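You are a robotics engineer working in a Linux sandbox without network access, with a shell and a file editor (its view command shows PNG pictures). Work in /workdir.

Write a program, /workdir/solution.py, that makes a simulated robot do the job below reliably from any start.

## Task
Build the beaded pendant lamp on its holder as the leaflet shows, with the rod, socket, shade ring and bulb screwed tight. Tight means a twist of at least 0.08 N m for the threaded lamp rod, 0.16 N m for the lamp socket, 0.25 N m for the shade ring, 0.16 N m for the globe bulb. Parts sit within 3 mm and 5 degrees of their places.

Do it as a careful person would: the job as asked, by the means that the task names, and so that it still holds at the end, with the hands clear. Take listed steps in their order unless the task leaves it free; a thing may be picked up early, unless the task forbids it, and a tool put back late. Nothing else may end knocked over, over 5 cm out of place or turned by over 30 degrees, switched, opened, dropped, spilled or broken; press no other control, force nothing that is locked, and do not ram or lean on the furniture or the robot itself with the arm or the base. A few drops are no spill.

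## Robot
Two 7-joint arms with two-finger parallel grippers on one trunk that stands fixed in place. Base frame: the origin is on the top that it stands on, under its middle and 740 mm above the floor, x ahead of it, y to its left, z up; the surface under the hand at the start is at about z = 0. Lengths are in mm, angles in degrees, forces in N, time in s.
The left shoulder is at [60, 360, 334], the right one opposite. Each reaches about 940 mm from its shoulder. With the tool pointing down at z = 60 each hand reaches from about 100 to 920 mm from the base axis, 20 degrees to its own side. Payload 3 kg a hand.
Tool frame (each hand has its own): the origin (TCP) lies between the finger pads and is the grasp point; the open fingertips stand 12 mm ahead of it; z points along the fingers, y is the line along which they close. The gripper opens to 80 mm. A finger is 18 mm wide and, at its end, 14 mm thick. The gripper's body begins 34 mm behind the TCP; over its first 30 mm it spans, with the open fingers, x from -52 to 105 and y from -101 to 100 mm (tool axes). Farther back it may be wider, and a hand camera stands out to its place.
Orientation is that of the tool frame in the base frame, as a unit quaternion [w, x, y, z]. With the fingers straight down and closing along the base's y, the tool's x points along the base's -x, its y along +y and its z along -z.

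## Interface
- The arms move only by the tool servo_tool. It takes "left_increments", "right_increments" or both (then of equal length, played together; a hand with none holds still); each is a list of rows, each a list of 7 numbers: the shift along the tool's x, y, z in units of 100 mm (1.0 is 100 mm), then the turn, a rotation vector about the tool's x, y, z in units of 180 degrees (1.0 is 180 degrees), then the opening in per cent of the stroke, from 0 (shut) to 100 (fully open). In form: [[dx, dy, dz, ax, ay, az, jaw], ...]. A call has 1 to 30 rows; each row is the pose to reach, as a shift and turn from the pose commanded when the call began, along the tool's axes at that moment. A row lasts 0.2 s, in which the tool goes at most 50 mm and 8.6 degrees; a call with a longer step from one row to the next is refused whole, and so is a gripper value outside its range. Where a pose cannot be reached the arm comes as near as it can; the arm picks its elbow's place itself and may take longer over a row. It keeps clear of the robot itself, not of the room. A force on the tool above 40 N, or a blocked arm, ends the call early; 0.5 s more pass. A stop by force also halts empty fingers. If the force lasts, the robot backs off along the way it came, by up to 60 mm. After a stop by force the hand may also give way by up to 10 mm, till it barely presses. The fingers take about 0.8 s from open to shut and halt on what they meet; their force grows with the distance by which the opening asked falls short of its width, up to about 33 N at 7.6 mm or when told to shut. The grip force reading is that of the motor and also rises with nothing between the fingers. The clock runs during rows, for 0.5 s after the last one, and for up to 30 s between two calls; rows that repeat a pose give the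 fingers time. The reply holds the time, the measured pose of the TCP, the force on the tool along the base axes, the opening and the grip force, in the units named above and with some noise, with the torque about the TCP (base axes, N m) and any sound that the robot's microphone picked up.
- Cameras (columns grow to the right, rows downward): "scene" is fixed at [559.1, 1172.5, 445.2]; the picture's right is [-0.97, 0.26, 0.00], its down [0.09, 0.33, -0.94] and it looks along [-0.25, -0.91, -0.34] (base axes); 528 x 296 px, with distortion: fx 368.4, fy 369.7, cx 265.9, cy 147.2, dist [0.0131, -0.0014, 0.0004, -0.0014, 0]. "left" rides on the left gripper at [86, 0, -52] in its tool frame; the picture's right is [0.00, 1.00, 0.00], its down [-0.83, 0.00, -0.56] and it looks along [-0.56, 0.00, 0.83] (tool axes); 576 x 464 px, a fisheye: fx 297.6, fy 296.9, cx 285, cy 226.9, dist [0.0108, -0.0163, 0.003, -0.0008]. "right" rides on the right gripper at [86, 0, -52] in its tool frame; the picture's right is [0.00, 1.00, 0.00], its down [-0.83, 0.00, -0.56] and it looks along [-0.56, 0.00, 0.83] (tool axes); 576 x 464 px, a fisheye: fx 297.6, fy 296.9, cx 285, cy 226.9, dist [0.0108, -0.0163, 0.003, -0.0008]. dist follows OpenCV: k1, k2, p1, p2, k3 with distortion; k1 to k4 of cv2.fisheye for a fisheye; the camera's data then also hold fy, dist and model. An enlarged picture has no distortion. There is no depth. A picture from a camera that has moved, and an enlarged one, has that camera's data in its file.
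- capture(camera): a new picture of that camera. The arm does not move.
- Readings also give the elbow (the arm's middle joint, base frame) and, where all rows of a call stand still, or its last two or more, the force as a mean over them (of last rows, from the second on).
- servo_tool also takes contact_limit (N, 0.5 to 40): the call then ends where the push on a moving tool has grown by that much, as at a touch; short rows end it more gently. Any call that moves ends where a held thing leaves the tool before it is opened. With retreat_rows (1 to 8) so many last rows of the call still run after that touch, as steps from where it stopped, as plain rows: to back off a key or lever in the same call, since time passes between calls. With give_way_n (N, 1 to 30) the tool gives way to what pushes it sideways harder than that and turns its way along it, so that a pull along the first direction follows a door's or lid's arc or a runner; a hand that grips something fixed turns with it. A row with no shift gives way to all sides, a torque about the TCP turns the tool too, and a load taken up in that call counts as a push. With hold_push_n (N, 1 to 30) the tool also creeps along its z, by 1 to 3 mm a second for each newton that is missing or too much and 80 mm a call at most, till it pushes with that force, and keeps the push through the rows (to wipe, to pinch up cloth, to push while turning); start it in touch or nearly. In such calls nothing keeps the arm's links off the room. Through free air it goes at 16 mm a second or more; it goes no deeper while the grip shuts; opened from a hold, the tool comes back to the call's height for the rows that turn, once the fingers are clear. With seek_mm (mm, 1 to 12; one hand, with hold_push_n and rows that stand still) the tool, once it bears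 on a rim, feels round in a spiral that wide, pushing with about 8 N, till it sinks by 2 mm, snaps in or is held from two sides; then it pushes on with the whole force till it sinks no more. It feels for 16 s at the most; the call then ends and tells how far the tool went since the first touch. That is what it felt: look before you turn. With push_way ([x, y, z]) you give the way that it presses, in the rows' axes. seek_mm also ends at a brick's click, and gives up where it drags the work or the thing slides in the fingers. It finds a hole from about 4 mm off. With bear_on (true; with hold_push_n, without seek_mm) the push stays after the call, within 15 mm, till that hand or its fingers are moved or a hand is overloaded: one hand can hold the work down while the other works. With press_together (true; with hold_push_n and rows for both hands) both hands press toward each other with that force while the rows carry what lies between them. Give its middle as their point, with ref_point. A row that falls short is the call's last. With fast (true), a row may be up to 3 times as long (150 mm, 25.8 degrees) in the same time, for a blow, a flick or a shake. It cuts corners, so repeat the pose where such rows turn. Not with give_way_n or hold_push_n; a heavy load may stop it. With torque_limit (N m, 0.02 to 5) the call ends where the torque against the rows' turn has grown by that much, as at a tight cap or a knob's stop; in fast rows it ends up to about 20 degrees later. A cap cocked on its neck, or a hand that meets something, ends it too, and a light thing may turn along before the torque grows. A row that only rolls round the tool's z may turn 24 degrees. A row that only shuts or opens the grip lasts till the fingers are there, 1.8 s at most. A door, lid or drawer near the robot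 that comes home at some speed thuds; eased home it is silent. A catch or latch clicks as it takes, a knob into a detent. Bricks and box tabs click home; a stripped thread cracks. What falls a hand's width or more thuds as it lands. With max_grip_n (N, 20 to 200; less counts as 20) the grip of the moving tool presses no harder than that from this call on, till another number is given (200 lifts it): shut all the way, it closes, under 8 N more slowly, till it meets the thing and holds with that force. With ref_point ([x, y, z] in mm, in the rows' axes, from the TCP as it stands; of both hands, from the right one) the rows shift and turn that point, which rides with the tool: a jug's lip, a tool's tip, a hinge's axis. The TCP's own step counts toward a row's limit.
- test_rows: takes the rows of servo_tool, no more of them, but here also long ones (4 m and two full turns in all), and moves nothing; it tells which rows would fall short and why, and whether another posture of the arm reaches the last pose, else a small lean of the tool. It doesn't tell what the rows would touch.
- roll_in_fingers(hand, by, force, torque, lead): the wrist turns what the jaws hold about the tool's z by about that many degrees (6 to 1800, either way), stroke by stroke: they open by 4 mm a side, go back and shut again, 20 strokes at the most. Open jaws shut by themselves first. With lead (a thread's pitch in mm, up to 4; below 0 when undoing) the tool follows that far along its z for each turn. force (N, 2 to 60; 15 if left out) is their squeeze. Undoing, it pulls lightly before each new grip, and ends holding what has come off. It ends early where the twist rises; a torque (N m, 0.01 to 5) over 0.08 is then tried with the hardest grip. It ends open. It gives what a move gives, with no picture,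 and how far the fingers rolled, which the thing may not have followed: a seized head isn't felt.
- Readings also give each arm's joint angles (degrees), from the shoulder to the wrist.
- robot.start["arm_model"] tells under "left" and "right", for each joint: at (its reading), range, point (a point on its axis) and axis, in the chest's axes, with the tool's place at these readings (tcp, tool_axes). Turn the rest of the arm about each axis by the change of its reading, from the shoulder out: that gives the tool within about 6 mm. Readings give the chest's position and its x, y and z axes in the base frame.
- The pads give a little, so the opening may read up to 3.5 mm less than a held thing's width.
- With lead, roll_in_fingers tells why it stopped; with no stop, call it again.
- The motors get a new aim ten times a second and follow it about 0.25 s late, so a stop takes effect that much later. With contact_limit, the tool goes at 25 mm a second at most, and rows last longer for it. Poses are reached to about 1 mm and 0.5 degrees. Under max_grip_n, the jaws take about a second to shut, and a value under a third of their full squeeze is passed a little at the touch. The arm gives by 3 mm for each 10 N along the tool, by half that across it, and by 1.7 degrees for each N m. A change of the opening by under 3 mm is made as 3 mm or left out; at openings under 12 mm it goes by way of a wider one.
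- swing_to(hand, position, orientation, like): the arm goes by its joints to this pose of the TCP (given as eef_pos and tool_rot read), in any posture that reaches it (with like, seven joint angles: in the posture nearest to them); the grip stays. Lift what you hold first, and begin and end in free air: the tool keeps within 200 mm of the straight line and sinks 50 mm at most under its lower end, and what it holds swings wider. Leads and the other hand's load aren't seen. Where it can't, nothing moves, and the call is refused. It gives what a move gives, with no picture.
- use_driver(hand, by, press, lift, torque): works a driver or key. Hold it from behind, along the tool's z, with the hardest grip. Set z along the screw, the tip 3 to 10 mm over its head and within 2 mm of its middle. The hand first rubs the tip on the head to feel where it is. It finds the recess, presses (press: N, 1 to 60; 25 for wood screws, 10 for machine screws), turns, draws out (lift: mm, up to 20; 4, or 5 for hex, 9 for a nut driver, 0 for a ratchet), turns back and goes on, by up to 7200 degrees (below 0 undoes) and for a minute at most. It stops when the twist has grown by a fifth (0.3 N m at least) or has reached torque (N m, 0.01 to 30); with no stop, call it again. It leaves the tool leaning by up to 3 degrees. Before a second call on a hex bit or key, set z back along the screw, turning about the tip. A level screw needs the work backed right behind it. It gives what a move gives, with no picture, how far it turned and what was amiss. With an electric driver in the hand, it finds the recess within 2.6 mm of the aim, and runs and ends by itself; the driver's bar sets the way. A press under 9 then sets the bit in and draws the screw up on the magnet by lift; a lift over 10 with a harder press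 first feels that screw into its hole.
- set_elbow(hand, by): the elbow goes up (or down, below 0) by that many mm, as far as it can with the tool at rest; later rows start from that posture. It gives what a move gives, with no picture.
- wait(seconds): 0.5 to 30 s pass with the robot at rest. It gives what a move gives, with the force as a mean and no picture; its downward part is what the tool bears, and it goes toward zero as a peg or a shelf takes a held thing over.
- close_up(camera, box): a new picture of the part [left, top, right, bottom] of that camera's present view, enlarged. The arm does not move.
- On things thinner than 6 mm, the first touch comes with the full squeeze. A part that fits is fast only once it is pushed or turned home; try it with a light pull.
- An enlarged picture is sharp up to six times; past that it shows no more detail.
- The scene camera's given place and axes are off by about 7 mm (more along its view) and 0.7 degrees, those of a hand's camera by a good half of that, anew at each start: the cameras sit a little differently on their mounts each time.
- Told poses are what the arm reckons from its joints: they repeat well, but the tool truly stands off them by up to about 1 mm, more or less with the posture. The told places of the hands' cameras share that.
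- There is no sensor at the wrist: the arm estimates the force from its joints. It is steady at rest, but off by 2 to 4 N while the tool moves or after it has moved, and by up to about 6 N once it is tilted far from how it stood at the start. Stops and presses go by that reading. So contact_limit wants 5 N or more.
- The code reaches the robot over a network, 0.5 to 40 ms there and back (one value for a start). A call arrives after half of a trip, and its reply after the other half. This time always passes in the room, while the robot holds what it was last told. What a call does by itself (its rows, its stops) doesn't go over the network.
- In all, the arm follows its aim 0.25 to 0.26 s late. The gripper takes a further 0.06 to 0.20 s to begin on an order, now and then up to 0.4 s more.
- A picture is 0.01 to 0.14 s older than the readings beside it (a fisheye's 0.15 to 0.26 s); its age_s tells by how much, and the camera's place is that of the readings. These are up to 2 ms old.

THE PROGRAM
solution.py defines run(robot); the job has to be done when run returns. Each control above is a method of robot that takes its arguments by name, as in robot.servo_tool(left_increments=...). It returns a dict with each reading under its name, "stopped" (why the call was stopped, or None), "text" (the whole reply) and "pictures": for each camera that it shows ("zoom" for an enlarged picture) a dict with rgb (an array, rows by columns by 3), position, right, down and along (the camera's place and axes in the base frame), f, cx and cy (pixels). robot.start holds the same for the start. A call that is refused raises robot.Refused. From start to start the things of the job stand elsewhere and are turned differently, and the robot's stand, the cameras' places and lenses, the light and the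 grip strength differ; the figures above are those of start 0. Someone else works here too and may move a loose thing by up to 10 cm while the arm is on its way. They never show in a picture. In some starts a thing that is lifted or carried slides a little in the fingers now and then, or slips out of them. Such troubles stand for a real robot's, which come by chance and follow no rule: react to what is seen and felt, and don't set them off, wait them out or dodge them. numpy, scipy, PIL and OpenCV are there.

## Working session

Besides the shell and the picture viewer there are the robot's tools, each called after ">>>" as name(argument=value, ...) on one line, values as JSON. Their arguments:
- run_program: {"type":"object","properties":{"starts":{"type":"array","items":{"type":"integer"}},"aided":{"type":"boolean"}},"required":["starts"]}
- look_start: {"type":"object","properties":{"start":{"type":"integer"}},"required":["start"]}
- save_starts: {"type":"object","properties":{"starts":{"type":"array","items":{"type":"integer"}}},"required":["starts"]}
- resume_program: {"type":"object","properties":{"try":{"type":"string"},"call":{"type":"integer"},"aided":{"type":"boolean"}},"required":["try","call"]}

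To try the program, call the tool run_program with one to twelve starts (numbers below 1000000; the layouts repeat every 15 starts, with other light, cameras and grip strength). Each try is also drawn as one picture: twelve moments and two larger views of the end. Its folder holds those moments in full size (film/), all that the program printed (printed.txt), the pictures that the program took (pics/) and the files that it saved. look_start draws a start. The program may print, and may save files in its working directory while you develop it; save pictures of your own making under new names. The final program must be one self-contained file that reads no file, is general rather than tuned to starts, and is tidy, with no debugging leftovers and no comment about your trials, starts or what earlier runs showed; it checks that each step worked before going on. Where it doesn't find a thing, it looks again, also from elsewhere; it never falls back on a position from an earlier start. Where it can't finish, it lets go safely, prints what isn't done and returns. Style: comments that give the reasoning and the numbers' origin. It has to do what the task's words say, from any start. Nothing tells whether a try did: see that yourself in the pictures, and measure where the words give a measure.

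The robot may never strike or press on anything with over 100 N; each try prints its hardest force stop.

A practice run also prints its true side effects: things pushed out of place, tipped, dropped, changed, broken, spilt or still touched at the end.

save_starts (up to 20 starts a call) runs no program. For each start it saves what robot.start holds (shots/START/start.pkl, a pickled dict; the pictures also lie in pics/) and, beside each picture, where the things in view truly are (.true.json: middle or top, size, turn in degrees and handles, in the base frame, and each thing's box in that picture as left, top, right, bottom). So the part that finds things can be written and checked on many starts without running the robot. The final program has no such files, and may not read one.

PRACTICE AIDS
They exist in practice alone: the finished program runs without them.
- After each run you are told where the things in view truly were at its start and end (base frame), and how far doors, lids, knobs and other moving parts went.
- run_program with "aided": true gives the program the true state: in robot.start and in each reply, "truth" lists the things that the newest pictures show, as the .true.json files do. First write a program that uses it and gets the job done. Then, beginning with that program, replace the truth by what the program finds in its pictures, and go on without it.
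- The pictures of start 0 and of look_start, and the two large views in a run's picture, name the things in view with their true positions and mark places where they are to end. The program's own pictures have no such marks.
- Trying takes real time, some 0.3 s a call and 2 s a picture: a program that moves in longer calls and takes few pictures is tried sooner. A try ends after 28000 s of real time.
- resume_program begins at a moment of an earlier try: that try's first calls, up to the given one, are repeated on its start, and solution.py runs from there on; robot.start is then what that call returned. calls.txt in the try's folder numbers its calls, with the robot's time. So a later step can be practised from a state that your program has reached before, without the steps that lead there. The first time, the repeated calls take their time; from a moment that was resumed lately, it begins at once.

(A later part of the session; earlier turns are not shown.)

```bash
cd /workdir; cat src/50_scene.py; cat dev/dbg.py mk.sh
```

```text
# ---------------------------------------------------------------- what stands where

LENS, GAZE = np.array([86.0, 0, -52]), unit(np.array([-0.56, 0, 0.83]))     # a hand's camera in its tool axes
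YAWS = np.arange(0, 360, 10.0)
SURE = 0.48     # agreement from which a part counts as seen: true ones get 0.55 to 0.9, others up to 0.45


class Thing:
    """A part at its place. As a solid to keep clear of, it is the hull round it."""

    SIDES = turn(UP, np.arange(-90, 91, 15.0))[:, :2, 0].T       # directions in the half section

    def __init__(self, part, pose):
        self.part, self.pose = part, pose
        self.middle = part.middle(pose)

    def distance(self, points):
        far = np.linalg.norm(points - self.middle, axis=-1) - np.hypot(self.part.radius, self.part.height / 2)
        near = points[far < 60] - self.pose.foot
        section = np.c_[np.linalg.norm(np.cross(near, self.pose.axis), axis=1), near @ self.pose.axis]
        far[far < 60] = (section @ self.SIDES - (self.part.corners @ self.SIDES).max(0)).max(1)
        return far


def slab(height):
    """What to keep above where it isn't known yet what stands there."""
    return Box([0, 0, 0], np.eye(3), [4000, 4000, 2 * height])


def resting_spread(pose):
    """How far a resting part may be from a guess: the support fixes its height, and its tilt if it stands."""
    return (8, 0.5, 0.1) if abs(pose.axis[2]) > 0.9999 else (8, 1, 5)


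def in_the_way(solids, points, eye):
    """Whether the solids hide each of the points from an eye (or from its own eye)."""
    way = points[..., None, :] + unit(eye - points)[..., None, :] * np.arange(0, 320, 8.0)[:, None]
    return np.min([solid.distance(way).min(-1) for solid in solids], 0) < 3


class Scene:
    """What the cameras have found: the fixed things, the loose parts and the lamp so far."""

    def __init__(self, hands, rng):
        self.hands, self.rng = hands, rng
        self.fixed, self.loose, self.built = [], [], []
        self.holes = {}         # the block's places for the rod and the bulb
        self.holder = self.board = self.top = None
        self.robot = [Ball(ball) for ball in np.concatenate([TRUNK] + [hand.stem() for hand in hands]) if ball[2] < 500]

    def lamp(self):
        return [self.board, Thing(BUSH, Pose(self.holder, UP))] + self.built

    def round_about(self, but=None):
        return self.fixed + [thing for thing in self.loose if thing is not but]

    def solids(self):
        return self.lamp() + self.round_about()

    def missing(self):
        return Counter(step.part for step in STEPS[len(self.built):]) - Counter(thing.part for thing in self.loose)

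    def room(self, places):
        """How far places on the table are from the nearest thing."""
        return np.min([solid.distance(places + 8 * UP) for solid in self.solids() + self.robot], 0)

    def free_spots(self, part):
        """Places where a part may be set down, those first that lie well for both arms."""
        inside = ndimage.distance_transform_edt(np.pad(self.top, 1))[1:-1, 1:-1] * CELL
        spots = PLAN[::6, ::6][(np.minimum(inside - 50, self.room(PLAN)) > part.radius + 25)[::6, ::6]]
        awkward = sum((np.linalg.norm(spots - hand.base, axis=1) - 500) ** 2 for hand in self.hands)
        chosen = []
        for spot in spots[np.argsort(awkward + 0.3 * ((spots - self.holder) ** 2).sum(1))]:
            if all(apart(spot, other) > 70 for other in chosen):
                chosen.append(spot)
        return chosen[:10]

    def look_from(self, eyes, target, rolls, solids, hands=None):
        """Bring the handier camera to one of the eyes, facing the target; gives its hand, or None."""
        axes = np.concatenate([turn(way, rolls) @ turn_onto(DOWN @ GAZE, way) @ DOWN for way in unit(target - eyes)])
        places = np.repeat(eyes, len(rolls), 0) - axes @ LENS
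        choice = [(hand, hand.approaches(places, axes, 0, solids)) for hand in hands or self.hands]
        for hand, ways in sorted((pair for pair in choice if pair[1]), key=lambda pair: pair[1][0].cost):
            if hand.come_to(ways, solids):
                return hand
        return None

    def survey(self):
        """Find table, holder and leaflet from high above, and calibrate the cameras on the holder."""
        high = [slab(280)]      # the leaflet, 265 mm, is the tallest thing
        for hand in self.hands:
            hand.move(at_height(hand.place, max(390, hand.place[2])), contact_limit=15)
        looks = {hand: [] for hand in self.hands}
        # The first four stations cover what both arms reach; the others are looked from only if need be.
        for count, (x, y) in enumerate([(330, 280), (330, -280), (150, -110), (150, 130),
                                        (450, 0), (520, 450), (520, -450), (100, 600), (100, -600)], 1):
            hand = self.look_from(np.array([[x, y, 500.0]]), np.array([x + 125.0, y, 0]), np.arange(-20, 21, 10.0),
                                  high, [self.hands[y < 0]])
            if hand:
                view = hand.look()
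                if hand.top_colour is None:
                    hand.top_colour = top_colour(view)
                looks[hand].append((view, materials(view, hand.top_colour)))
            every = sum(looks.values(), [])
            if count >= 4 and all(looks.values()):
                score, place, yaw = best_place(every, HOLDER_MARKS, np.arange(0, 180, 2))
                if score > 0.7 and self.find_leaflet(every):
                    break
        else:
            raise Trouble("the holder or the leaflet is not to be seen")
        places = [self.gauge(hand, [view for view, _ in looks[hand]], place, yaw) for hand in self.hands]
        self.holder = np.mean(places, 0)
        self.board = Box(self.holder, turn(UP, yaw), [162, 162, 37])
        self.top = table_top(every)
        self.find_leaflet(every)

    def find_leaflet(self, looks):
        score, place, yaw = best_place(looks, LEAFLET_MARKS, np.arange(0, 360, 2))
        axes = turn(UP, yaw) @ turn([0, 1, 0], LEAN)
        # The box holds the sheet and its prop, with 10 mm to spare for what the fit may be off.
        self.fixed = [Box(place + axes @ [80, 0, 148], axes, [180, 440, 317])]
        return score > 0.55

    def gauge(self, hand, far_views, place, yaw):
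        """Calibrate a hand's camera, and give the holder's place. Rolling the wrist takes the camera
        round the holder, which tells its shift from the holder's; the far views tell its turn."""
        solids = self.fixed + [slab(215)]       # the rod stands 208 mm tall
        views = [view for view in far_views if view.unhidden(place + 30 * UP)]
        for off, height in ((0, 250), (60, 250), (110, 260), (160, 280)):
            places = place + height * UP + off * turn(UP, self.rng.uniform(0, 360, len(YAWS)))[..., 0]
            way = hand.come_to(hand.approaches(places, pointing_down(YAWS), 0, solids, sweep=80), solids)
            for roll in (0, -80, 80) if way else ():
                if hand.travel(way.there + [0, 0, 0, 0, 0, 0, roll], solids):
                    views.append(hand.enlarge(hand.look(), place + 18 * UP, 125))
            if way:
                score, found, _, mount = calibrate(views, place, yaw)
                if score > SURE:
                    hand.mount = mount
                    for view in far_views:
                        view.remount(mount)
                    return found
        raise Trouble(f"the {hand.side} camera gets no clear view of the holder")

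    def search(self, near, spread, fallen):
        """Look over the table till no part is missing, first where they likely are: within about
        spread mm of near. Places that were hidden or looked odd get another look from elsewhere."""
        doubt = self.top * (np.exp(-0.5 * ((PLAN - near) ** 2).sum(2) / spread ** 2) + 0.01)
        for count in range(24):
            if not self.missing():
                return
            doubt *= self.room(PLAN) > 10
            target = PLAN.reshape(-1, 3)[(ndimage.gaussian_filter(doubt, 60 / CELL) * (doubt > 0)).argmax()]
            doubt *= 1 - 0.7 * np.exp(-0.5 * ((PLAN - target) ** 2).sum(2) / 120 ** 2)
            unknown = slab(max(part.stands + part.height for part in self.missing()) + 10)
            for slant in (10, 25, 40) if count < 8 else self.rng.permutation([10, 25, 40]):
                eyes = target + 420 * turn(UP, YAWS[::3]) @ turn([0, 1, 0], slant) @ UP
                eyes = eyes[~in_the_way(self.solids() + self.robot, target + 20 * UP, eyes)]
                hand = len(eyes) and self.look_from(eyes, target, YAWS[::3], self.solids() + [unknown])
                if hand:
                    doubt *= self.scan(hand, fallen)
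                    break

    def scan(self, hand, fallen):
        """Name what stands out from the bare top in this view. Gives for each cell how much of
        the doubt about it is left."""
        view, cells = hand.look(), PLAN + 8 * UP
        shown = self.top & view.unhidden(cells) & (unit(view.place - cells)[..., 2] > 0.72)
        odd = shown & (sample(materials(view, hand.top_colour), view.project(cells))[..., 0] < 0.5)
        blobs = odd.copy()
        blobs[odd] = ~in_the_way(self.solids(), cells[odd], view.place)
        sizes = ndimage.distance_transform_edt(ndimage.binary_fill_holes(blobs)) * CELL
        while self.missing() and sizes.max() > 8:
            point, size = cells.reshape(-1, 3)[sizes.argmax()], sizes.max()
            thing = self.recognise(hand.enlarge(view, point, 1.3 * size + 35), point, size, fallen)
            sizes[np.linalg.norm(cells - point, axis=2) < 1.4 * size + 4] = 0
            if thing:
                self.note(thing)
                sizes[sizes > 0] *= ~in_the_way([thing], cells[sizes > 0], view.place)
        if ROD in self.missing():
            self.find_rod(hand, view)
        return np.where(odd, 0.6, ~shown)

    def recognise(self, view, point, size, fallen):
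        """The part that explains most of the edges round a blob of that radius, or None."""
        pixel, guesses = view.project(point), []
        for part in {step.part for step in STEPS[len(self.built):]} - {ROD}:
            if not 0.45 < part.radius / size < 2.5:
                continue
            poses = [Pose(part.stands * UP, UP)]
            if fallen and part in self.missing():
                poses += [part.resting(0 * UP, turn(UP, yaw) @ turn([0, 1, 0], tilt) @ UP, 0)
                          for tilt in [0, *part.lies] for yaw in (range(0, 360, 20) if tilt % 180 else [0])]
            poses = [Pose(pose.foot + at_height(view.on_level(pixel, part.middle(pose)[2]), 0), pose.axis)
                     for pose in poses]
            slid = [shifted(view, part, pose, 22, resting_spread(pose)) for pose in poses]
            for _, pose in sorted(slid, key=lambda pair: -pair[0])[:4]:
                score, pose = sight(view, part, pose, 2, resting_spread(pose))
                edges = len(view.trace(*part.outline(pose, view.place))[0])
                guesses.append(((score - 0.35) * edges, score, Thing(part, pose)))
        _, score, thing = max(guesses, key=lambda guess: guess[0], default=(0, 0, None))
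        return thing if score > SURE else None

    def note(self, thing):
        """Add a part that was seen. If none of its kind is missing, the nearest one has moved."""
        alike = [other for other in self.loose if other.part is thing.part]
        nearest = min(alike, key=lambda other: apart(other.middle, thing.middle), default=None)
        if nearest and (thing.part not in self.missing() or apart(nearest.middle, thing.middle) < 15):
            self.loose.remove(nearest)
        self.loose.append(thing)

    def find_rod(self, hand, view):
        """The rod is too thin to make a blob. It stands in a block, 58 mm from the bulb."""
        bulb = self.holes.get(BULB, next((thing.pose for thing in self.loose if thing.part is BULB), None))
        if bulb is None or apart(bulb.foot, view.place) > 260:
            return
        view = hand.enlarge(view, bulb.foot + 100 * UP, 130)
        if ROD in self.holes:       # it has dropped back into its wide hole, and may lean
            poses = [Pose(self.holes[ROD].foot, turn(way, lean) @ UP)
                     for way in turn(UP, YAWS[::3])[..., 0] for lean in (1, 3, 5.5, 8)]
        else:
            poses = [Pose(at_height(bulb.foot, ROD.stands) + 58 * way, UP) for way in turn(UP, YAWS)[..., 0]]
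        _, pose = max((shifted(view, ROD, pose, 6, (4, 0.5, 1)) for pose in poses), key=lambda pair: pair[0])
        score, pose = sight(view, ROD, pose, 2, (4, 0.5, 1))
        if score > SURE:
            self.note(Thing(ROD, pose))
            if ROD not in self.holes:
                self.holes = {BULB: bulb, ROD: Pose(pose.foot, UP)}
                x, y, _ = way = unit(at_height(pose.foot - bulb.foot, 0))
                self.fixed.append(Box(at_height(bulb.foot, 0) + 24 * way, turn(UP, np.degrees(np.arctan2(y, x))),
                                      [134, 56, 52]))


# ---- development log (not part of the final program)
import time, pickle
np.set_printoptions(precision=1, suppress=True, linewidth=220)
_log=open('log.txt','w'); _S={'calls':0,'clock':0,'truth':[]}
def LOG(*a): print(f"[{_S['calls']} {_S['clock']:.0f}s]",*a,file=_log,flush=True)
class _Robot:
    def __init__(s,r): s._r=r; s.start=r.start; s.Refused=r.Refused
    def __getattr__(s,n):
        def call(**k):
            try: r=getattr(s._r,n)(**k)
            except s._r.Refused as e: LOG('refused',n,str(e)[:90]); raise
            _S['calls']+=1; _S['clock']=r.get('clock',_S['clock'])
            for p in (r.get('pictures') or {}).values(): p['call']=_S['calls']
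            if r.get('truth') and n=='capture': _S['truth']=r['truth']
            heard=[l for l in r['text'].split('\n') if 'heard' in l]
            if n=='test_rows' and 'every row is in reach' not in r['text']: LOG('test_rows',r['text'][:160].replace('\n',' '))
            if r.get('stopped') or heard or n=='roll_in_fingers' or 'seek_mm' in k:
                side=k.get('hand') or ('left' if 'left_increments' in k else 'right')
                LOG('  ',n,side,r.get(side+'_eef_pos'),'w',r.get(side+'_gripper_width'),'F',r.get(side+'_wrist_force'),(r.get('stopped') or '')[:110],heard or '',r.get('fingers rolled',''),r.get('strokes',''))
            return r
        return call
_V=View.__init__
def _vi(s,p,*a): _V(s,p,*a); s.call=p.get('call'); s.mount=a[0]
View.__init__=_vi
_sights=[]; _sight=sight
def sight(view,shape,pose,reach,spread):
    s,p=_sight(view,shape,pose,reach,spread); n=getattr(shape,'name',None) or {id(BUSH):'bush',id(TIP):'tip'}.get(id(shape),'nut')
    import sys; who=sys._getframe(1).f_code.co_name
    _sights.append(dict(call=view.call,who=who,name=n,guess=tuple(pose),pose=tuple(p),score=s,reach=reach,spread=spread,mount=view.mount))
    if who!='recognise':
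        t=min(_S['truth'],key=lambda t:np.linalg.norm(t['centre']-(p.foot+p.axis*shape.height/2)),default=None)
        LOG('   sight',who,n,f'pic {view.call} {s:.2f}',p.foot,'d',p.foot-pose.foot,f'tilt {angle_between(p.axis,UP):.1f}',(t['name'],t['centre'],t.get('tilt')) if t else '')
    return s,p
_cal=calibrate
def calibrate(*a):
    r=_cal(*a); LOG('calibrate',len(a[0]),f'{r[0]:.2f}',r[1],f'{r[2]:.1f}',r[3][:3],np.round(r[3][3:],2).tolist()); return r
_bp=best_place
def best_place(*a):
    r=_bp(*a); LOG('best_place',f'{r[0]:.2f}',r[1:]); return r
def _wrap(c,n,f):
    o=getattr(c,n)
    def w(s,*a,**k):
        r=o(s,*a,**k); f(s,r,*a,**k); return r
    setattr(c,n,w)
_wrap(Scene,'recognise',lambda s,r,v,p,size,*a,**k: LOG('  blob',p[:2],round(size),'pic',v.call,(r.part.name,r.pose.foot,round(angle_between(r.pose.axis,UP))) if r else None, round(max([x['score'] for x in _sights if x['call']==v.call],default=0),2)))
_wrap(Scene,'look_from',lambda s,r,e,t,*a: LOG('look_from',t,r and (r.side,r.place)))
_wrap(Hand,'come_to',lambda s,r,ways,*a: LOG(' come_to',s.side,r and (round(r.cost),r.place,r.there.round()),'' if not ways or r is ways[0] else 'NOT FIRST'))
_wrap(Hand,'travel',lambda s,r,*a: r or LOG('  travel failed',s.side,s.joints,a[0]))
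_print=print
def print(*a,**k):
    _print(*a,**k)
    if 'file' not in k: LOG('PRINT',*a)
_run=run
def run(robot):
    t0=time.time(); c0=time.process_time()
    try: _run(_Robot(robot))
    finally:
        pickle.dump(_sights,open('sights.pkl','wb')); _print(f"clock {_S['clock']:.0f} calls {_S['calls']} real {time.time()-t0:.0f} cpu {time.process_time()-c0:.0f}")
if 'Builder' in globals():
    _wrap(Builder,'plan',lambda s,r,t,*a: LOG('PLAN',t.part.name,t.pose.foot,r[0].side,r[1:]))
    _wrap(Builder,'see_hold',lambda s,r: LOG('  hold',s.hold.foot,np.round(s.hold.axis,3).tolist(),'w',s.hand.width))
    _lg=Builder.let_go
    def _lg2(s): LOG('  let go at',in_base(s.hold,s.hand.place,s.hand.axes).foot); _lg(s)
    Builder.let_go=_lg2
#!/bin/sh
cat src/*.py dev/dbg.py "$@" > solution.py
```

```bash
cd /workdir; ls runs/030_start13; ls runs/030_start13/film; awk '/PLAN/{f=1} f' runs/030_start13/log.txt | grep -v "come_to\|see_lamp\|see_hold\|let go\|  hold" | cut -c1-200 | sed -n '1,200p' | grep -v "close_in collar\|PLAN collar"
```

```text
calls.txt
film
film.png
log.txt
pics
printed.txt
sights.pkl
solution.py
00_0s.png
01_24s.png
02_55s.png
03_78s.png
04_99s.png
05_187s.png
06_323s.png
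07_402s.png
08_504s.png
09_621s.png
10_876s.png
11_1151s.png
[98 76s] PLAN rod [ 399.7 -315.4   14. ] left (0, True)
[106 89s]    sight close_in rod pic 106 0.69 [ 399.5 -314.8   13.7] d [-0.2  0.6 -0.3] tilt 0.2 ('threaded lamp rod', [400.0, -314.0, 111.0], 0)
[132 113s]    sight see_seated rod pic 132 0.60 [269.1  13.3  26.8] d [-0.6 -1.  -1.2] tilt 0.2 ('threaded lamp rod', [270.0, 15.0, 125.0], 0)
[138 117s]    sight close_in rod pic 138 0.61 [269.4  12.7  27.7] d [-0.3 -1.6 -0.3] tilt 0.5 ('threaded lamp rod', [270.0, 15.0, 125.0], 0)
[141 187s]    roll_in_fingers left [270.0, 15.3, 205.7] w 17.4 F [1.4, -0.2, 0.8]   1120.0 7
[142 248s]    roll_in_fingers left [269.7, 14.4, 203.6] w 17.4 F [0.1, 0.4, 0.3]   900.0 6
[143 271s]    roll_in_fingers left [269.9, 15.0, 203.0] w 17.4 F [1.3, 1.1, 0.3] the twist at the wrist rose to the torque asked for  112.0 3
[147 273s]    sight see_seated rod pic 147 0.61 [268.8  15.   22.8] d [-0.9  0.7  0.8] tilt 0.2 ('threaded lamp rod', [270.0, 15.0, 119.0], 0)
[147 273s] PLAN canopy [461.  462.5   0.5] left (0, True)
[156 283s]    sight close_in canopy pic 156 0.76 [459.7 462.8   0.7] d [-1.3  0.3  0.2] tilt 0.0 ('pendant canopy', [461.0, 463.0, 20.0], 0)
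[177 307s]    servo_tool left [269.3, 14.8, 189.7] w 36.9 F [0.1, 1.3, 0.6]  ['heard: thud']  
[181 310s]    sight see_seated canopy pic 181 0.60 [269.   14.   18.9] d [-0.7 -0.7  0.9] tilt 0.1 ('pendant canopy', [270.0, 15.0, 38.0], 0)
[215 355s]    servo_tool left [270.5, 15.0, 190.0] w 33.0 F [0.9, 2.6, 0.5]  ['heard: thud']  
[219 357s]    sight see_seated collar pic 219 0.55 [269.8  14.7  58.6] d [ 0.4 -0.3  0.6] tilt 0.1 ('brass collar', [270.0, 15.0, 64.0], 0)
[219 357s] PLAN large bead [316.9 319.1  -0.1] right (0, True)
[228 369s]    sight close_in large bead pic 228 0.81 [316.7 319.5   0.2] d [-0.2  0.4  0.3] tilt 0.0 ('large ribbed bead', [317.0, 320.0, 21.0], 0)
[234 376s]    servo_tool right [316.4, 320.1, 82.3] w 21.6 F [-1.4, 1.0, -0.6] stopped in row 5 (right hand): the held thing left the tool; the commanded pose is now the measured one   
[234 376s] PRINT large bead: it slipped out of the fingers
[240 382s] look_from [305. 320.   0.] ('right', array([317.7, 328.6, 331.6]))
[243 383s]   blob [285. 405.] 25 pic 243 ('large bead', array([298. , 393.8,   7.5]), 35) 0.84
[243 383s] PLAN large bead [298.  393.8   7.5] right (-45, True)
[252 403s]    sight close_in large bead pic 252 0.94 [298.5 393.7   7.4] d [ 0.5 -0.2 -0. ] tilt 34.8 ('large ribbed bead', [293.0, 406.0, 24.0], 145)
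[277 426s]    servo_tool right [270.5, 15.5, 235.5] w 48.9 F [1.5, -0.6, -1.2] stopped in row 7 (right hand): the force on the tool changed by as much as was asked; the commanded pose now l   
[278 435s]    servo_tool right [271.7, 16.2, 156.7] w 48.9 F [1.3, -1.0, -1.3]    
[283 439s]    sight see_seated large bead pic 283 0.46 [269.2  13.3  69.3] d [ 0.8  0.1 -0.7] tilt 0.2 ('large ribbed bead', [270.0, 15.0, 91.0], 180)
[319 489s]    sight see_seated collar pic 319 0.61 [270.3  14.  112.1] d [0.1 0.1 0.1] tilt 0.1 ('brass collar', [270.0, 15.0, 118.0], 0)
[319 489s] PLAN medium bead [178.3 449.9  -0.2] left (40, True)
[331 515s]    sight close_in medium bead pic 331 0.74 [178.6 450.    0.2] d [0.3 0.1 0.3] tilt 0.0 ('medium ribbed bead', [179.0, 451.0, 18.0], 0)
[357 542s]    sight see_seated medium bead pic 357 0.40 [270.7  14.6 125.3] d [1.  0.1 1.3] tilt 0.2 ('medium ribbed bead', [271.0, 15.0, 142.0], 0)
[398 590s]    sight see_seated collar pic 398 0.57 [269.1  14.4 159.1] d [-0.6  0.1  0.1] tilt 0.0 ('brass collar', [269.0, 15.0, 165.0], 0)
[398 590s] PLAN small bead [400.7 318.1  -0. ] right (0, True)
[407 603s]    sight close_in small bead pic 407 0.86 [400.7 318.2  -0.1] d [-0.   0.1 -0.1] tilt 0.0 ('small ribbed bead', [400.0, 319.0, 14.0], 0)
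[433 630s]    sight see_seated small bead pic 433 0.56 [270.6  14.5 171.1] d [0.4 0.6 0.1] tilt 0.1 ('small ribbed bead', [270.0, 15.0, 185.0], 0)
[433 630s] PLAN socket cup [ 168.3 -124.1   -0.3] left (0, True)
[446 648s]    sight close_in socket cup pic 446 0.73 [ 167.8 -124.3    0.3] d [-0.5 -0.2  0.6] tilt 0.0 ('socket cup', [168.0, -124.0, 7.0], 0)
[476 675s]    sight see_seated socket cup pic 476 0.68 [269.2  14.2 199.1] d [ 0.  -0.5  0.1] tilt 0.2 ('socket cup', [270.0, 15.0, 206.0], 0)
[476 675s] PLAN socket [ 347.6 -213.3   -0.3] left (0, True)
[483 682s]    sight close_in socket pic 483 0.84 [ 346.6 -213.1    0.5] d [-1.   0.2  0.7] tilt 0.1 ('lamp socket', [347.0, -213.0, 24.0], 0)
[507 704s]    servo_tool left [269.5, 15.3, 247.6] w 37.2 F [1.9, 0.5, 0.1] stopped in row 6 (left hand): the force on the tool changed by as much as was asked; the commanded pose now li   
[512 708s]    sight see_seated socket pic 512 0.84 [269.3  14.6 208.5] d [-0.1  0.1  0.5] tilt 0.2 ('lamp socket', [270.0, 15.0, 232.0], 0)
[519 713s]    sight close_in socket pic 519 0.84 [269.4  14.5 208.3] d [0.1 0.  0.3] tilt 0.0 ('lamp socket', [270.0, 15.0, 232.0], 0)
[522 787s]    roll_in_fingers left [270.5, 15.8, 245.9] w 54.9 F [0.3, 0.3, -0.2]   1140.0 7
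[523 826s]    roll_in_fingers left [270.2, 14.9, 245.6] w 54.9 F [0.6, 0.6, -0.3] the twist at the wrist rose to the torque asked for  292.0 4
[528 829s]    sight see_seated socket pic 528 0.77 [269.5  14.3 204.9] d [ 0.2 -0.2  0.9] tilt 0.2 ('lamp socket', [270.0, 15.0, 228.0], 0)
[528 829s] PLAN shade [ 485.3 -155.8    0.1] left (0, True)
[535 836s]    sight close_in shade pic 535 0.80 [ 484.2 -155.4    0.4] d [-1.1  0.3  0.2] tilt 0.1 ('drum shade', [485.0, -155.0, 20.0], 0)
[561 863s]    sight see_seated shade pic 561 0.61 [268.6  14.8 219.7] d [-0.3  0.6  0.7] tilt 0.1 ('drum shade', [270.0, 15.0, 239.0], 0)
[561 863s] PLAN shade ring [ 229.9 -287.3    0.1] left (0, True)
[573 879s]    sight close_in shade ring pic 573 0.86 [ 228.9 -287.3    1. ] d [-1.   0.   0.9] tilt 0.0 ('shade ring', [230.0, -287.0, 7.0], 0)
[601 906s]    sight see_seated shade ring pic 601 0.59 [269.   14.6 229.4] d [0.1 0.2 1.4] tilt 0.1 ('shade ring', [270.0, 15.0, 235.0], 0)
[610 913s]    sight close_in shade ring pic 610 0.57 [269.3  14.5 228.6] d [0.4 0.1 0.6] tilt 0.0 ('shade ring', [270.0, 15.0, 235.0], 0)
[615 994s]    roll_in_fingers left [270.2, 14.9, 235.3] w 63.9 F [0.1, 1.0, 0.1] the twist at the wrist rose to the torque asked for  1087.0 8
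[620 997s]    sight see_seated shade ring pic 620 0.34 [267.6  14.1 229.6] d [-1.4 -0.3  7.6] tilt 0.2 ('drum shade', [270.0, 15.0, 239.0], 0)
[620 997s] PRINT shade ring: it is not screwed down (the twist at the wrist rose to the torque asked for)
[630 1004s]    sight close_in shade ring pic 630 0.52 [271.7  14.3 227.3] d [ 2.7 -0.1 -0.7] tilt 0.0 ('shade ring', [270.0, 15.0, 229.0], 0)
[633 1021s]    roll_in_fingers left [271.9, 14.7, 241.5] w 75.0 F [0.6, 0.4, 1.2] the twist at the wrist rose to the torque asked for  2.0 2
[638 1024s]    sight see_seated shade ring pic 638 0.50 [270.1  14.3 223.5] d [ 1.1 -0.1  1.5] tilt 0.3 ('shade ring', [270.0, 15.0, 229.0], 0)
[638 1024s] PLAN bulb [ 400.2 -372.6    6.4] right (0, True)
[646 1032s]    sight close_in bulb pic 646 0.69 [ 400.1 -372.8    6.5] d [-0.1 -0.2  0.1] tilt 0.0 ('globe bulb', [400.0, -372.0, 44.0], 0)
[674 1061s]    sight see_seated bulb pic 674 0.63 [270.3  13.6 240. ] d [-0.  -0.7  1. ] tilt 0.3 ('globe bulb', [270.0, 15.0, 277.0], 0)
[681 1065s]    sight close_in bulb pic 681 0.67 [270.3  13.9 239.7] d [ 0.  -0.4  0.7] tilt 0.0 ('globe bulb', [270.0, 15.0, 277.0], 0)
[686 1147s]    roll_in_fingers right [269.9, 15.0, 282.5] w 69.6 F [0.9, 0.4, -1.8] the twist at the wrist rose to the torque asked for  892.0 8
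[691 1149s]    sight see_seated bulb pic 691 0.76 [269.7  14.9 230.6] d [-0.6  0.6  0.6] tilt 1.2 ('globe bulb', [270.0, 15.0, 268.0], 0)
[693 1151s] PRINT The lamp is built.
```

View /workdir/runs/030_start13/film.png

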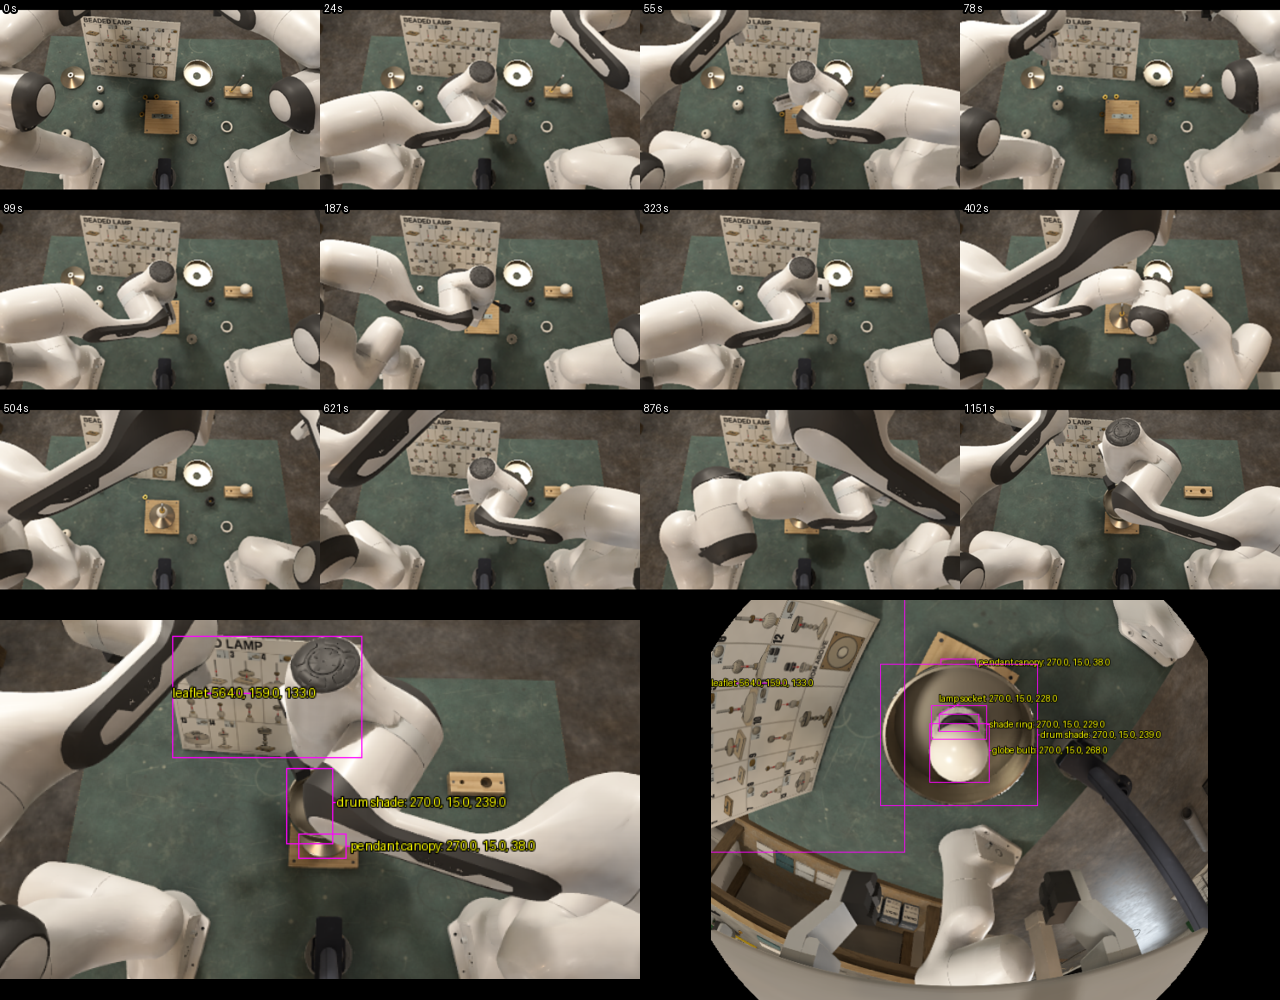

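```bash
cd /workdir; cat dev/v.py; cat runs/030_start13/printed.txt | tail -20
```

```text
import pickle,glob,sys,time
exec(''.join(open(f).read() for f in sorted(glob.glob('/workdir/src/[1234]*.py'))))
np.set_printoptions(precision=2,suppress=True,linewidth=200)
def draw(v,outline,im=None,col=(0,0,255)):
    im=np.ascontiguousarray((255*(v.rgb[...,::-1]/255.)**0.75).astype(np.uint8)) if im is None else im
    for p in v.trace(*outline)[1]: cv2.circle(im,tuple((p*8).astype(int).tolist()),8,col,-1,cv2.LINE_AA,3)
    return im
def mosaic(ims,cols,w,f='tmp/a.png'):
    ims=[cv2.resize(i,(w,w*i.shape[0]//i.shape[1]),interpolation=cv2.INTER_AREA) for i in ims]; h=max(i.shape[0] for i in ims); ims=[np.pad(i,((0,h-i.shape[0]),(0,0),(0,0))) for i in ims]
    while len(ims)%cols: ims.append(ims[0]*0)
    cv2.imwrite(f,np.vstack([np.hstack(ims[i:i+cols]) for i in range(0,len(ims),cols)]))
def tool(d):
    st=d['st']; return np.array(st[d['side']+'_eef_pos']),Rotation.from_quat(np.roll(st[d['side']+'_tool_rot'],-1)).as_matrix()
SHAPES={'threaded lamp rod':ROD,'pendant canopy':CANOPY,'brass collar':COLLAR,'large ribbed bead':LARGE,'medium ribbed bead':MEDIUM,'small ribbed bead':SMALL,'socket cup':CUP,'lamp socket':SOCKET,'drum shade':SHADE,'shade ring':RING,'globe bulb':BULB}
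def survey(k): return pickle.load(open(glob.glob(f'/workdir/runs/02[01]_start{k}/survey.pkl')[0],'rb'))
_S={}
def robot_balls(k,st):
    if k not in _S: S=pickle.load(open(f'/workdir/shots/{k%15}/start.pkl','rb')); _S[k]=[Linkage(S,s) for s in('left','right')]
    out=[TRUNK]
    for a,s in zip(_S[k],('left','right')):
        c,r=a.balls(np.array(st[s+'_joint angles']),finger_balls(st[s+'_gripper_width'])); out.append(np.c_[c[0],r])
    return np.concatenate(out)
large bead: it slipped out of the fingers
shade ring: it is not screwed down (the twist at the wrist rose to the torque asked for)
The lamp is built.
clock 1151 calls 693 real 1256 cpu 95
```

>>> run_program(starts=[15,18], aided=true)

```text
start 15: the program ran to its end; ended at 1458 s after 2792 calls; force stops 0; side effects: none; picture: runs/031_start15/film.png
truly, at the start (base frame, mm): pendant canopy middle [624.0, 490.0, 20.0], turned -132.0 degrees; brass collar middle [211.0, 384.0, 6.0], turned -171.0 degrees; large ribbed bead middle [474.0, 384.0, 21.0], turned -141.0 degrees; brass collar middle [374.0, 446.0, 6.0], turned -138.0 degrees; medium ribbed bead middle [546.0, 576.0, 18.0], turned -115.0 degrees; brass collar middle [368.0, 314.0, 6.0], turned -148.0 degrees; small ribbed bead middle [346.0, 549.0, 14.0], turned -106.0 degrees; socket cup middle [89.0, 144.0, 7.0], turned -164.0 degrees; drum shade middle [185.0, 1.0, 20.0], turned -142.0 degrees; threaded lamp rod middle [61.0, -81.0, 111.0], turned -135.0 degrees; globe bulb middle [20.0, -122.0, 44.0], turned -135.0 degrees; leaflet middle [471.0, 152.0, 133.0], turned -136.0 degrees
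truly, at the end (base frame, mm): pendant canopy middle [624.0, 490.0, 20.0], turned -132.0 degrees; brass collar middle [211.0, 384.0, 6.0], turned -171.0 degrees; large ribbed bead middle [474.0, 384.0, 21.0], turned -141.0 degrees; brass collar middle [374.0, 446.0, 6.0], turned -138.0 degrees; medium ribbed bead middle [546.0, 576.0, 18.0], turned -115.0 degrees; brass collar middle [368.0, 314.0, 6.0], turned -148.0 degrees; small ribbed bead middle [346.0, 549.0, 14.0], turned -106.0 degrees; socket cup middle [89.0, 144.0, 7.0], turned -164.0 degrees; drum shade middle [185.0, 1.0, 20.0], turned -142.0 degrees; threaded lamp rod middle [202.0, 244.0, 119.0], turned 118.0 degrees; lamp socket middle [-69.0, 126.0, 24.0], turned -167.0 degrees; shade ring middle [-110.0, -3.0, 7.0], turned -135.0 degrees; globe bulb middle [20.0, -122.0, 44.0], turned -135.0 degrees; leaflet middle [471.0, 152.0, 133.0], turned -136.0 degrees
canopy: the left arm finds no way to it
canopy: the left arm finds no way to it
canopy: the left arm finds no way to it
canopy: the left arm finds no way to it
canopy: the left arm finds no way to it
canopy: the left arm finds no way to it
canopy: the left arm finds no way to it
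canopy: the left arm finds no way to it
canopy: the left arm finds no way to it
canopy: the left arm finds no way to it
Not done: canopy, collar, large bead, collar, medium bead, collar, small bead, socket cup, socket, shade, shade ring, bulb
clock 1458 calls 1079 real 1276 cpu 132

start 18: the program ran to its end; ended at 825 s after 2526 calls; force stops 0; side effects: none; picture: runs/031_start18/film.png
truly, at the start (base frame, mm): pendant canopy middle [612.0, 450.0, 20.0], turned -130.0 degrees; brass collar middle [308.0, 220.0, 6.0], turned -110.0 degrees; large ribbed bead middle [409.0, 556.0, 21.0], turned -164.0 degrees; brass collar middle [260.0, 323.0, 6.0], turned -122.0 degrees; medium ribbed bead middle [524.0, 612.0, 18.0], turned -165.0 degrees; brass collar middle [299.0, 302.0, 6.0], turned -134.0 degrees; small ribbed bead middle [335.0, 484.0, 14.0], turned -173.0 degrees; socket cup middle [77.0, 116.0, 7.0], turned -144.0 degrees; drum shade middle [171.0, -19.0, 20.0], turned -137.0 degrees; threaded lamp rod middle [61.0, -81.0, 111.0], turned -135.0 degrees; globe bulb middle [20.0, -122.0, 44.0], turned -135.0 degrees; leaflet middle [450.0, 168.0, 133.0], turned -136.0 degrees
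truly, at the end (base frame, mm): pendant canopy middle [612.0, 450.0, 20.0], turned -130.0 degrees; brass collar middle [308.0, 220.0, 6.0], turned -110.0 degrees; large ribbed bead middle [409.0, 556.0, 21.0], turned -164.0 degrees; brass collar middle [260.0, 323.0, 6.0], turned -122.0 degrees; medium ribbed bead middle [524.0, 612.0, 18.0], turned -165.0 degrees; brass collar middle [299.0, 302.0, 6.0], turned -134.0 degrees; small ribbed bead middle [335.0, 484.0, 14.0], turned -173.0 degrees; socket cup middle [77.0, 116.0, 7.0], turned -144.0 degrees; drum shade middle [171.0, -19.0, 20.0], turned -137.0 degrees; threaded lamp rod middle [202.0, 244.0, 125.0], turned 107.0 degrees; lamp socket middle [29.0, 198.0, 24.0], turned -168.0 degrees; shade ring middle [-55.0, 82.0, 7.0], turned -103.0 degrees; globe bulb middle [20.0, -122.0, 44.0], turned -135.0 degrees; leaflet middle [450.0, 168.0, 133.0], turned -136.0 degrees
rod: the right arm finds no way to it
rod: the right arm finds no way to it
rod: the right arm finds no way to it
rod: the right arm finds no way to it
rod: the right arm finds no way to it
rod: the right arm finds no way to it
rod: the right arm finds no way to it
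rod: the right arm finds no way to it
rod: the right arm finds no way to it
rod: the right arm finds no way to it
Not done: rod, canopy, collar, large bead, collar, medium bead, collar, small bead, socket cup, socket, shade, shade ring, bulb
clock 825 calls 973 real 716 cpu 52
```

```bash
cd /workdir; awk '/PLAN/{f=1} f' runs/031_start15/log.txt | cut -c1-260 | head -70; echo ......; awk '/PLAN/{f=1} f' runs/031_start18/log.txt | cut -c1-260 | head -50
```

```text
[113 117s] PLAN rod [ 60.6 -80.9  14. ] right (-15, True)
[119 128s]  come_to right (32, array([ 61.1, -81. , 195. ]), array([  92.,  -27.,   -0.,  166.,   -3.,   56., -188.])) 
[121 129s]    sight close_in rod pic 121 0.64 [ 61.4 -82.   14. ] d [ 0.8 -1.1  0. ] tilt 0.3 ('threaded lamp rod', [61.0, -81.0, 111.0], 0)
[128 139s] refused swing_to it found no way there; nothing moved
[129 140s] refused swing_to it found no way there; nothing moved
[130 142s] refused swing_to it found no way there; nothing moved
[130 142s] refused swing_to it found no way there; nothing moved
[131 143s] refused swing_to it found no way there; nothing moved
[131 143s] refused swing_to it found no way there; nothing moved
[132 144s] refused swing_to it found no way there; nothing moved
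[132 144s] refused swing_to it found no way there; nothing moved
[133 144s] refused swing_to it found no way there; nothing moved
[133 144s] refused swing_to it found no way there; nothing moved
[134 145s] refused swing_to it found no way there; nothing moved
[134 145s] refused swing_to it found no way there; nothing moved
[135 146s] refused swing_to it found no way there; nothing moved
[135 146s] refused swing_to it found no way there; nothing moved
[136 146s] refused swing_to it found no way there; nothing moved
[136 146s] refused swing_to it found no way there; nothing moved
[137 147s]   travel failed right [  74.6   14.3   -1.7  111.8   13.3   64.8 -124.6] [  72.9   19.8    0.3  105.3   16.2   60.1 -115.6]
[137 147s] refused swing_to it found no way there; nothing moved
[137 147s] refused swing_to it found no way there; nothing moved
[138 148s] refused swing_to it found no way there; nothing moved
[138 148s] refused swing_to it found no way there; nothing moved
[139 148s] refused swing_to it found no way there; nothing moved
[139 148s] refused swing_to it found no way there; nothing moved
[140 149s] refused swing_to it found no way there; nothing moved
[140 149s] refused swing_to it found no way there; nothing moved
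[141 150s] refused swing_to it found no way there; nothing moved
[141 150s] refused swing_to it found no way there; nothing moved
[142 151s] refused swing_to it found no way there; nothing moved
[142 151s] refused swing_to it found no way there; nothing moved
[143 151s] refused swing_to it found no way there; nothing moved
[143 151s] refused swing_to it found no way there; nothing moved
[144 152s] refused swing_to it found no way there; nothing moved
[144 152s] refused swing_to it found no way there; nothing moved
[145 153s]   travel failed right [  74.6   14.3   -1.7  111.8   13.3   64.8 -124.6] [  72.5   19.8    0.7  105.3   16.    60.  -115.5]
[145 153s] refused swing_to it found no way there; nothing moved
[145 153s] refused swing_to it found no way there; nothing moved
[146 154s] refused swing_to it found no way there; nothing moved
[146 154s] refused swing_to it found no way there; nothing moved
[147 154s] refused swing_to it found no way there; nothing moved
[147 154s] refused swing_to it found no way there; nothing moved
[148 155s] refused swing_to it found no way there; nothing moved
[148 155s] refused swing_to it found no way there; nothing moved
[149 156s] refused swing_to it found no way there; nothing moved
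[149 156s] refused swing_to it found no way there; nothing moved
[150 156s] refused swing_to it found no way there; nothing moved
[150 156s] refused swing_to it found no way there; nothing moved
[151 157s] refused swing_to it found no way there; nothing moved
[151 157s] refused swing_to it found no way there; nothing moved
[152 158s] refused swing_to it found no way there; nothing moved
[152 158s] refused swing_to it found no way there; nothing moved
[153 159s]   travel failed right [  74.6   14.3   -1.7  111.8   13.3   64.8 -124.6] [  77.9   19.9   -5.2  105.2   18.3   60.5 -116.9]
[153 159s] refused swing_to it found no way there; nothing moved
[153 159s] refused swing_to it found no way there; nothing moved
[154 159s] refused swing_to it found no way there; nothing moved
[154 159s] refused swing_to it found no way there; nothing moved
[155 160s] refused swing_to it found no way there; nothing moved
[155 160s] refused swing_to it found no way there; nothing moved
[156 161s] refused swing_to it found no way there; nothing moved
[156 161s] refused swing_to it found no way there; nothing moved
[157 161s] refused swing_to it found no way there; nothing moved
[157 161s] refused swing_to it found no way there; nothing moved
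[158 162s] refused swing_to it found no way there; nothing moved
[158 162s] refused swing_to it found no way there; nothing moved
[159 163s] refused swing_to it found no way there; nothing moved
[159 163s] refused swing_to it found no way there; nothing moved
[160 164s] refused swing_to it found no way there; nothing moved
[160 164s] refused swing_to it found no way there; nothing moved
......
[103 106s] PLAN rod [ 60.8 -81.5  13.8] right (-15, True)
[111 122s]  come_to right (38, array([ 60.4, -81.7, 194.8]), array([ -25.,   60.,  112.,  161.,  -53.,   82., -152.])) 
[113 123s]    sight close_in rod pic 113 0.56 [ 60.5 -82.8  13.7] d [-0.2 -1.3 -0.1] tilt 0.2 ('threaded lamp rod', [61.0, -81.0, 111.0], 0)
[120 133s] refused swing_to it found no way there; nothing moved
[121 134s] refused swing_to it found no way there; nothing moved
[122 135s] refused swing_to it found no way there; nothing moved
[122 135s] refused swing_to it found no way there; nothing moved
[123 136s] refused swing_to it found no way there; nothing moved
[123 136s] refused swing_to it found no way there; nothing moved
[124 136s] refused swing_to it found no way there; nothing moved
[124 136s] refused swing_to it found no way there; nothing moved
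[125 137s] refused swing_to it found no way there; nothing moved
[125 137s] refused swing_to it found no way there; nothing moved
[126 138s] refused swing_to it found no way there; nothing moved
[126 138s] refused swing_to it found no way there; nothing moved
[127 139s] refused swing_to it found no way there; nothing moved
[127 139s] refused swing_to it found no way there; nothing moved
[128 140s] refused swing_to it found no way there; nothing moved
[128 140s] refused swing_to it found no way there; nothing moved
[129 140s]   travel failed right [ -3.   52.6  89.5 113.1 -40.   72.6 -97. ] [ 11.   55.8  79.5 102.8 -42.8  70.8 -78.5]
[129 140s] refused swing_to it found no way there; nothing moved
[129 140s] refused swing_to it found no way there; nothing moved
[130 141s] refused swing_to it found no way there; nothing moved
[130 141s] refused swing_to it found no way there; nothing moved
[131 142s] refused swing_to it found no way there; nothing moved
[131 142s] refused swing_to it found no way there; nothing moved
[132 143s] refused swing_to it found no way there; nothing moved
[132 143s] refused swing_to it found no way there; nothing moved
[133 143s] refused swing_to it found no way there; nothing moved
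[133 143s] refused swing_to it found no way there; nothing moved
[134 144s] refused swing_to it found no way there; nothing moved
[134 144s] refused swing_to it found no way there; nothing moved
[135 145s] refused swing_to it found no way there; nothing moved
[135 145s] refused swing_to it found no way there; nothing moved
[136 146s] refused swing_to it found no way there; nothing moved
[136 146s] refused swing_to it found no way there; nothing moved
[137 146s]   travel failed right [ -3.   52.6  89.5 113.1 -40.   72.6 -97. ] [ 10.7  58.   81.  102.5 -45.   72.2 -77.3]
[137 146s] refused swing_to it found no way there; nothing moved
[137 146s] refused swing_to it found no way there; nothing moved
[138 147s] refused swing_to it found no way there; nothing moved
[138 147s] refused swing_to it found no way there; nothing moved
[139 148s] refused swing_to it found no way there; nothing moved
[139 148s] refused swing_to it found no way there; nothing moved
[140 149s] refused swing_to it found no way there; nothing moved
[140 149s] refused swing_to it found no way there; nothing moved
[141 150s] refused swing_to it found no way there; nothing moved
[141 150s] refused swing_to it found no way there; nothing moved
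[142 150s] refused swing_to it found no way there; nothing moved
[142 150s] refused swing_to it found no way there; nothing moved
[143 151s] refused swing_to it found no way there; nothing moved
```

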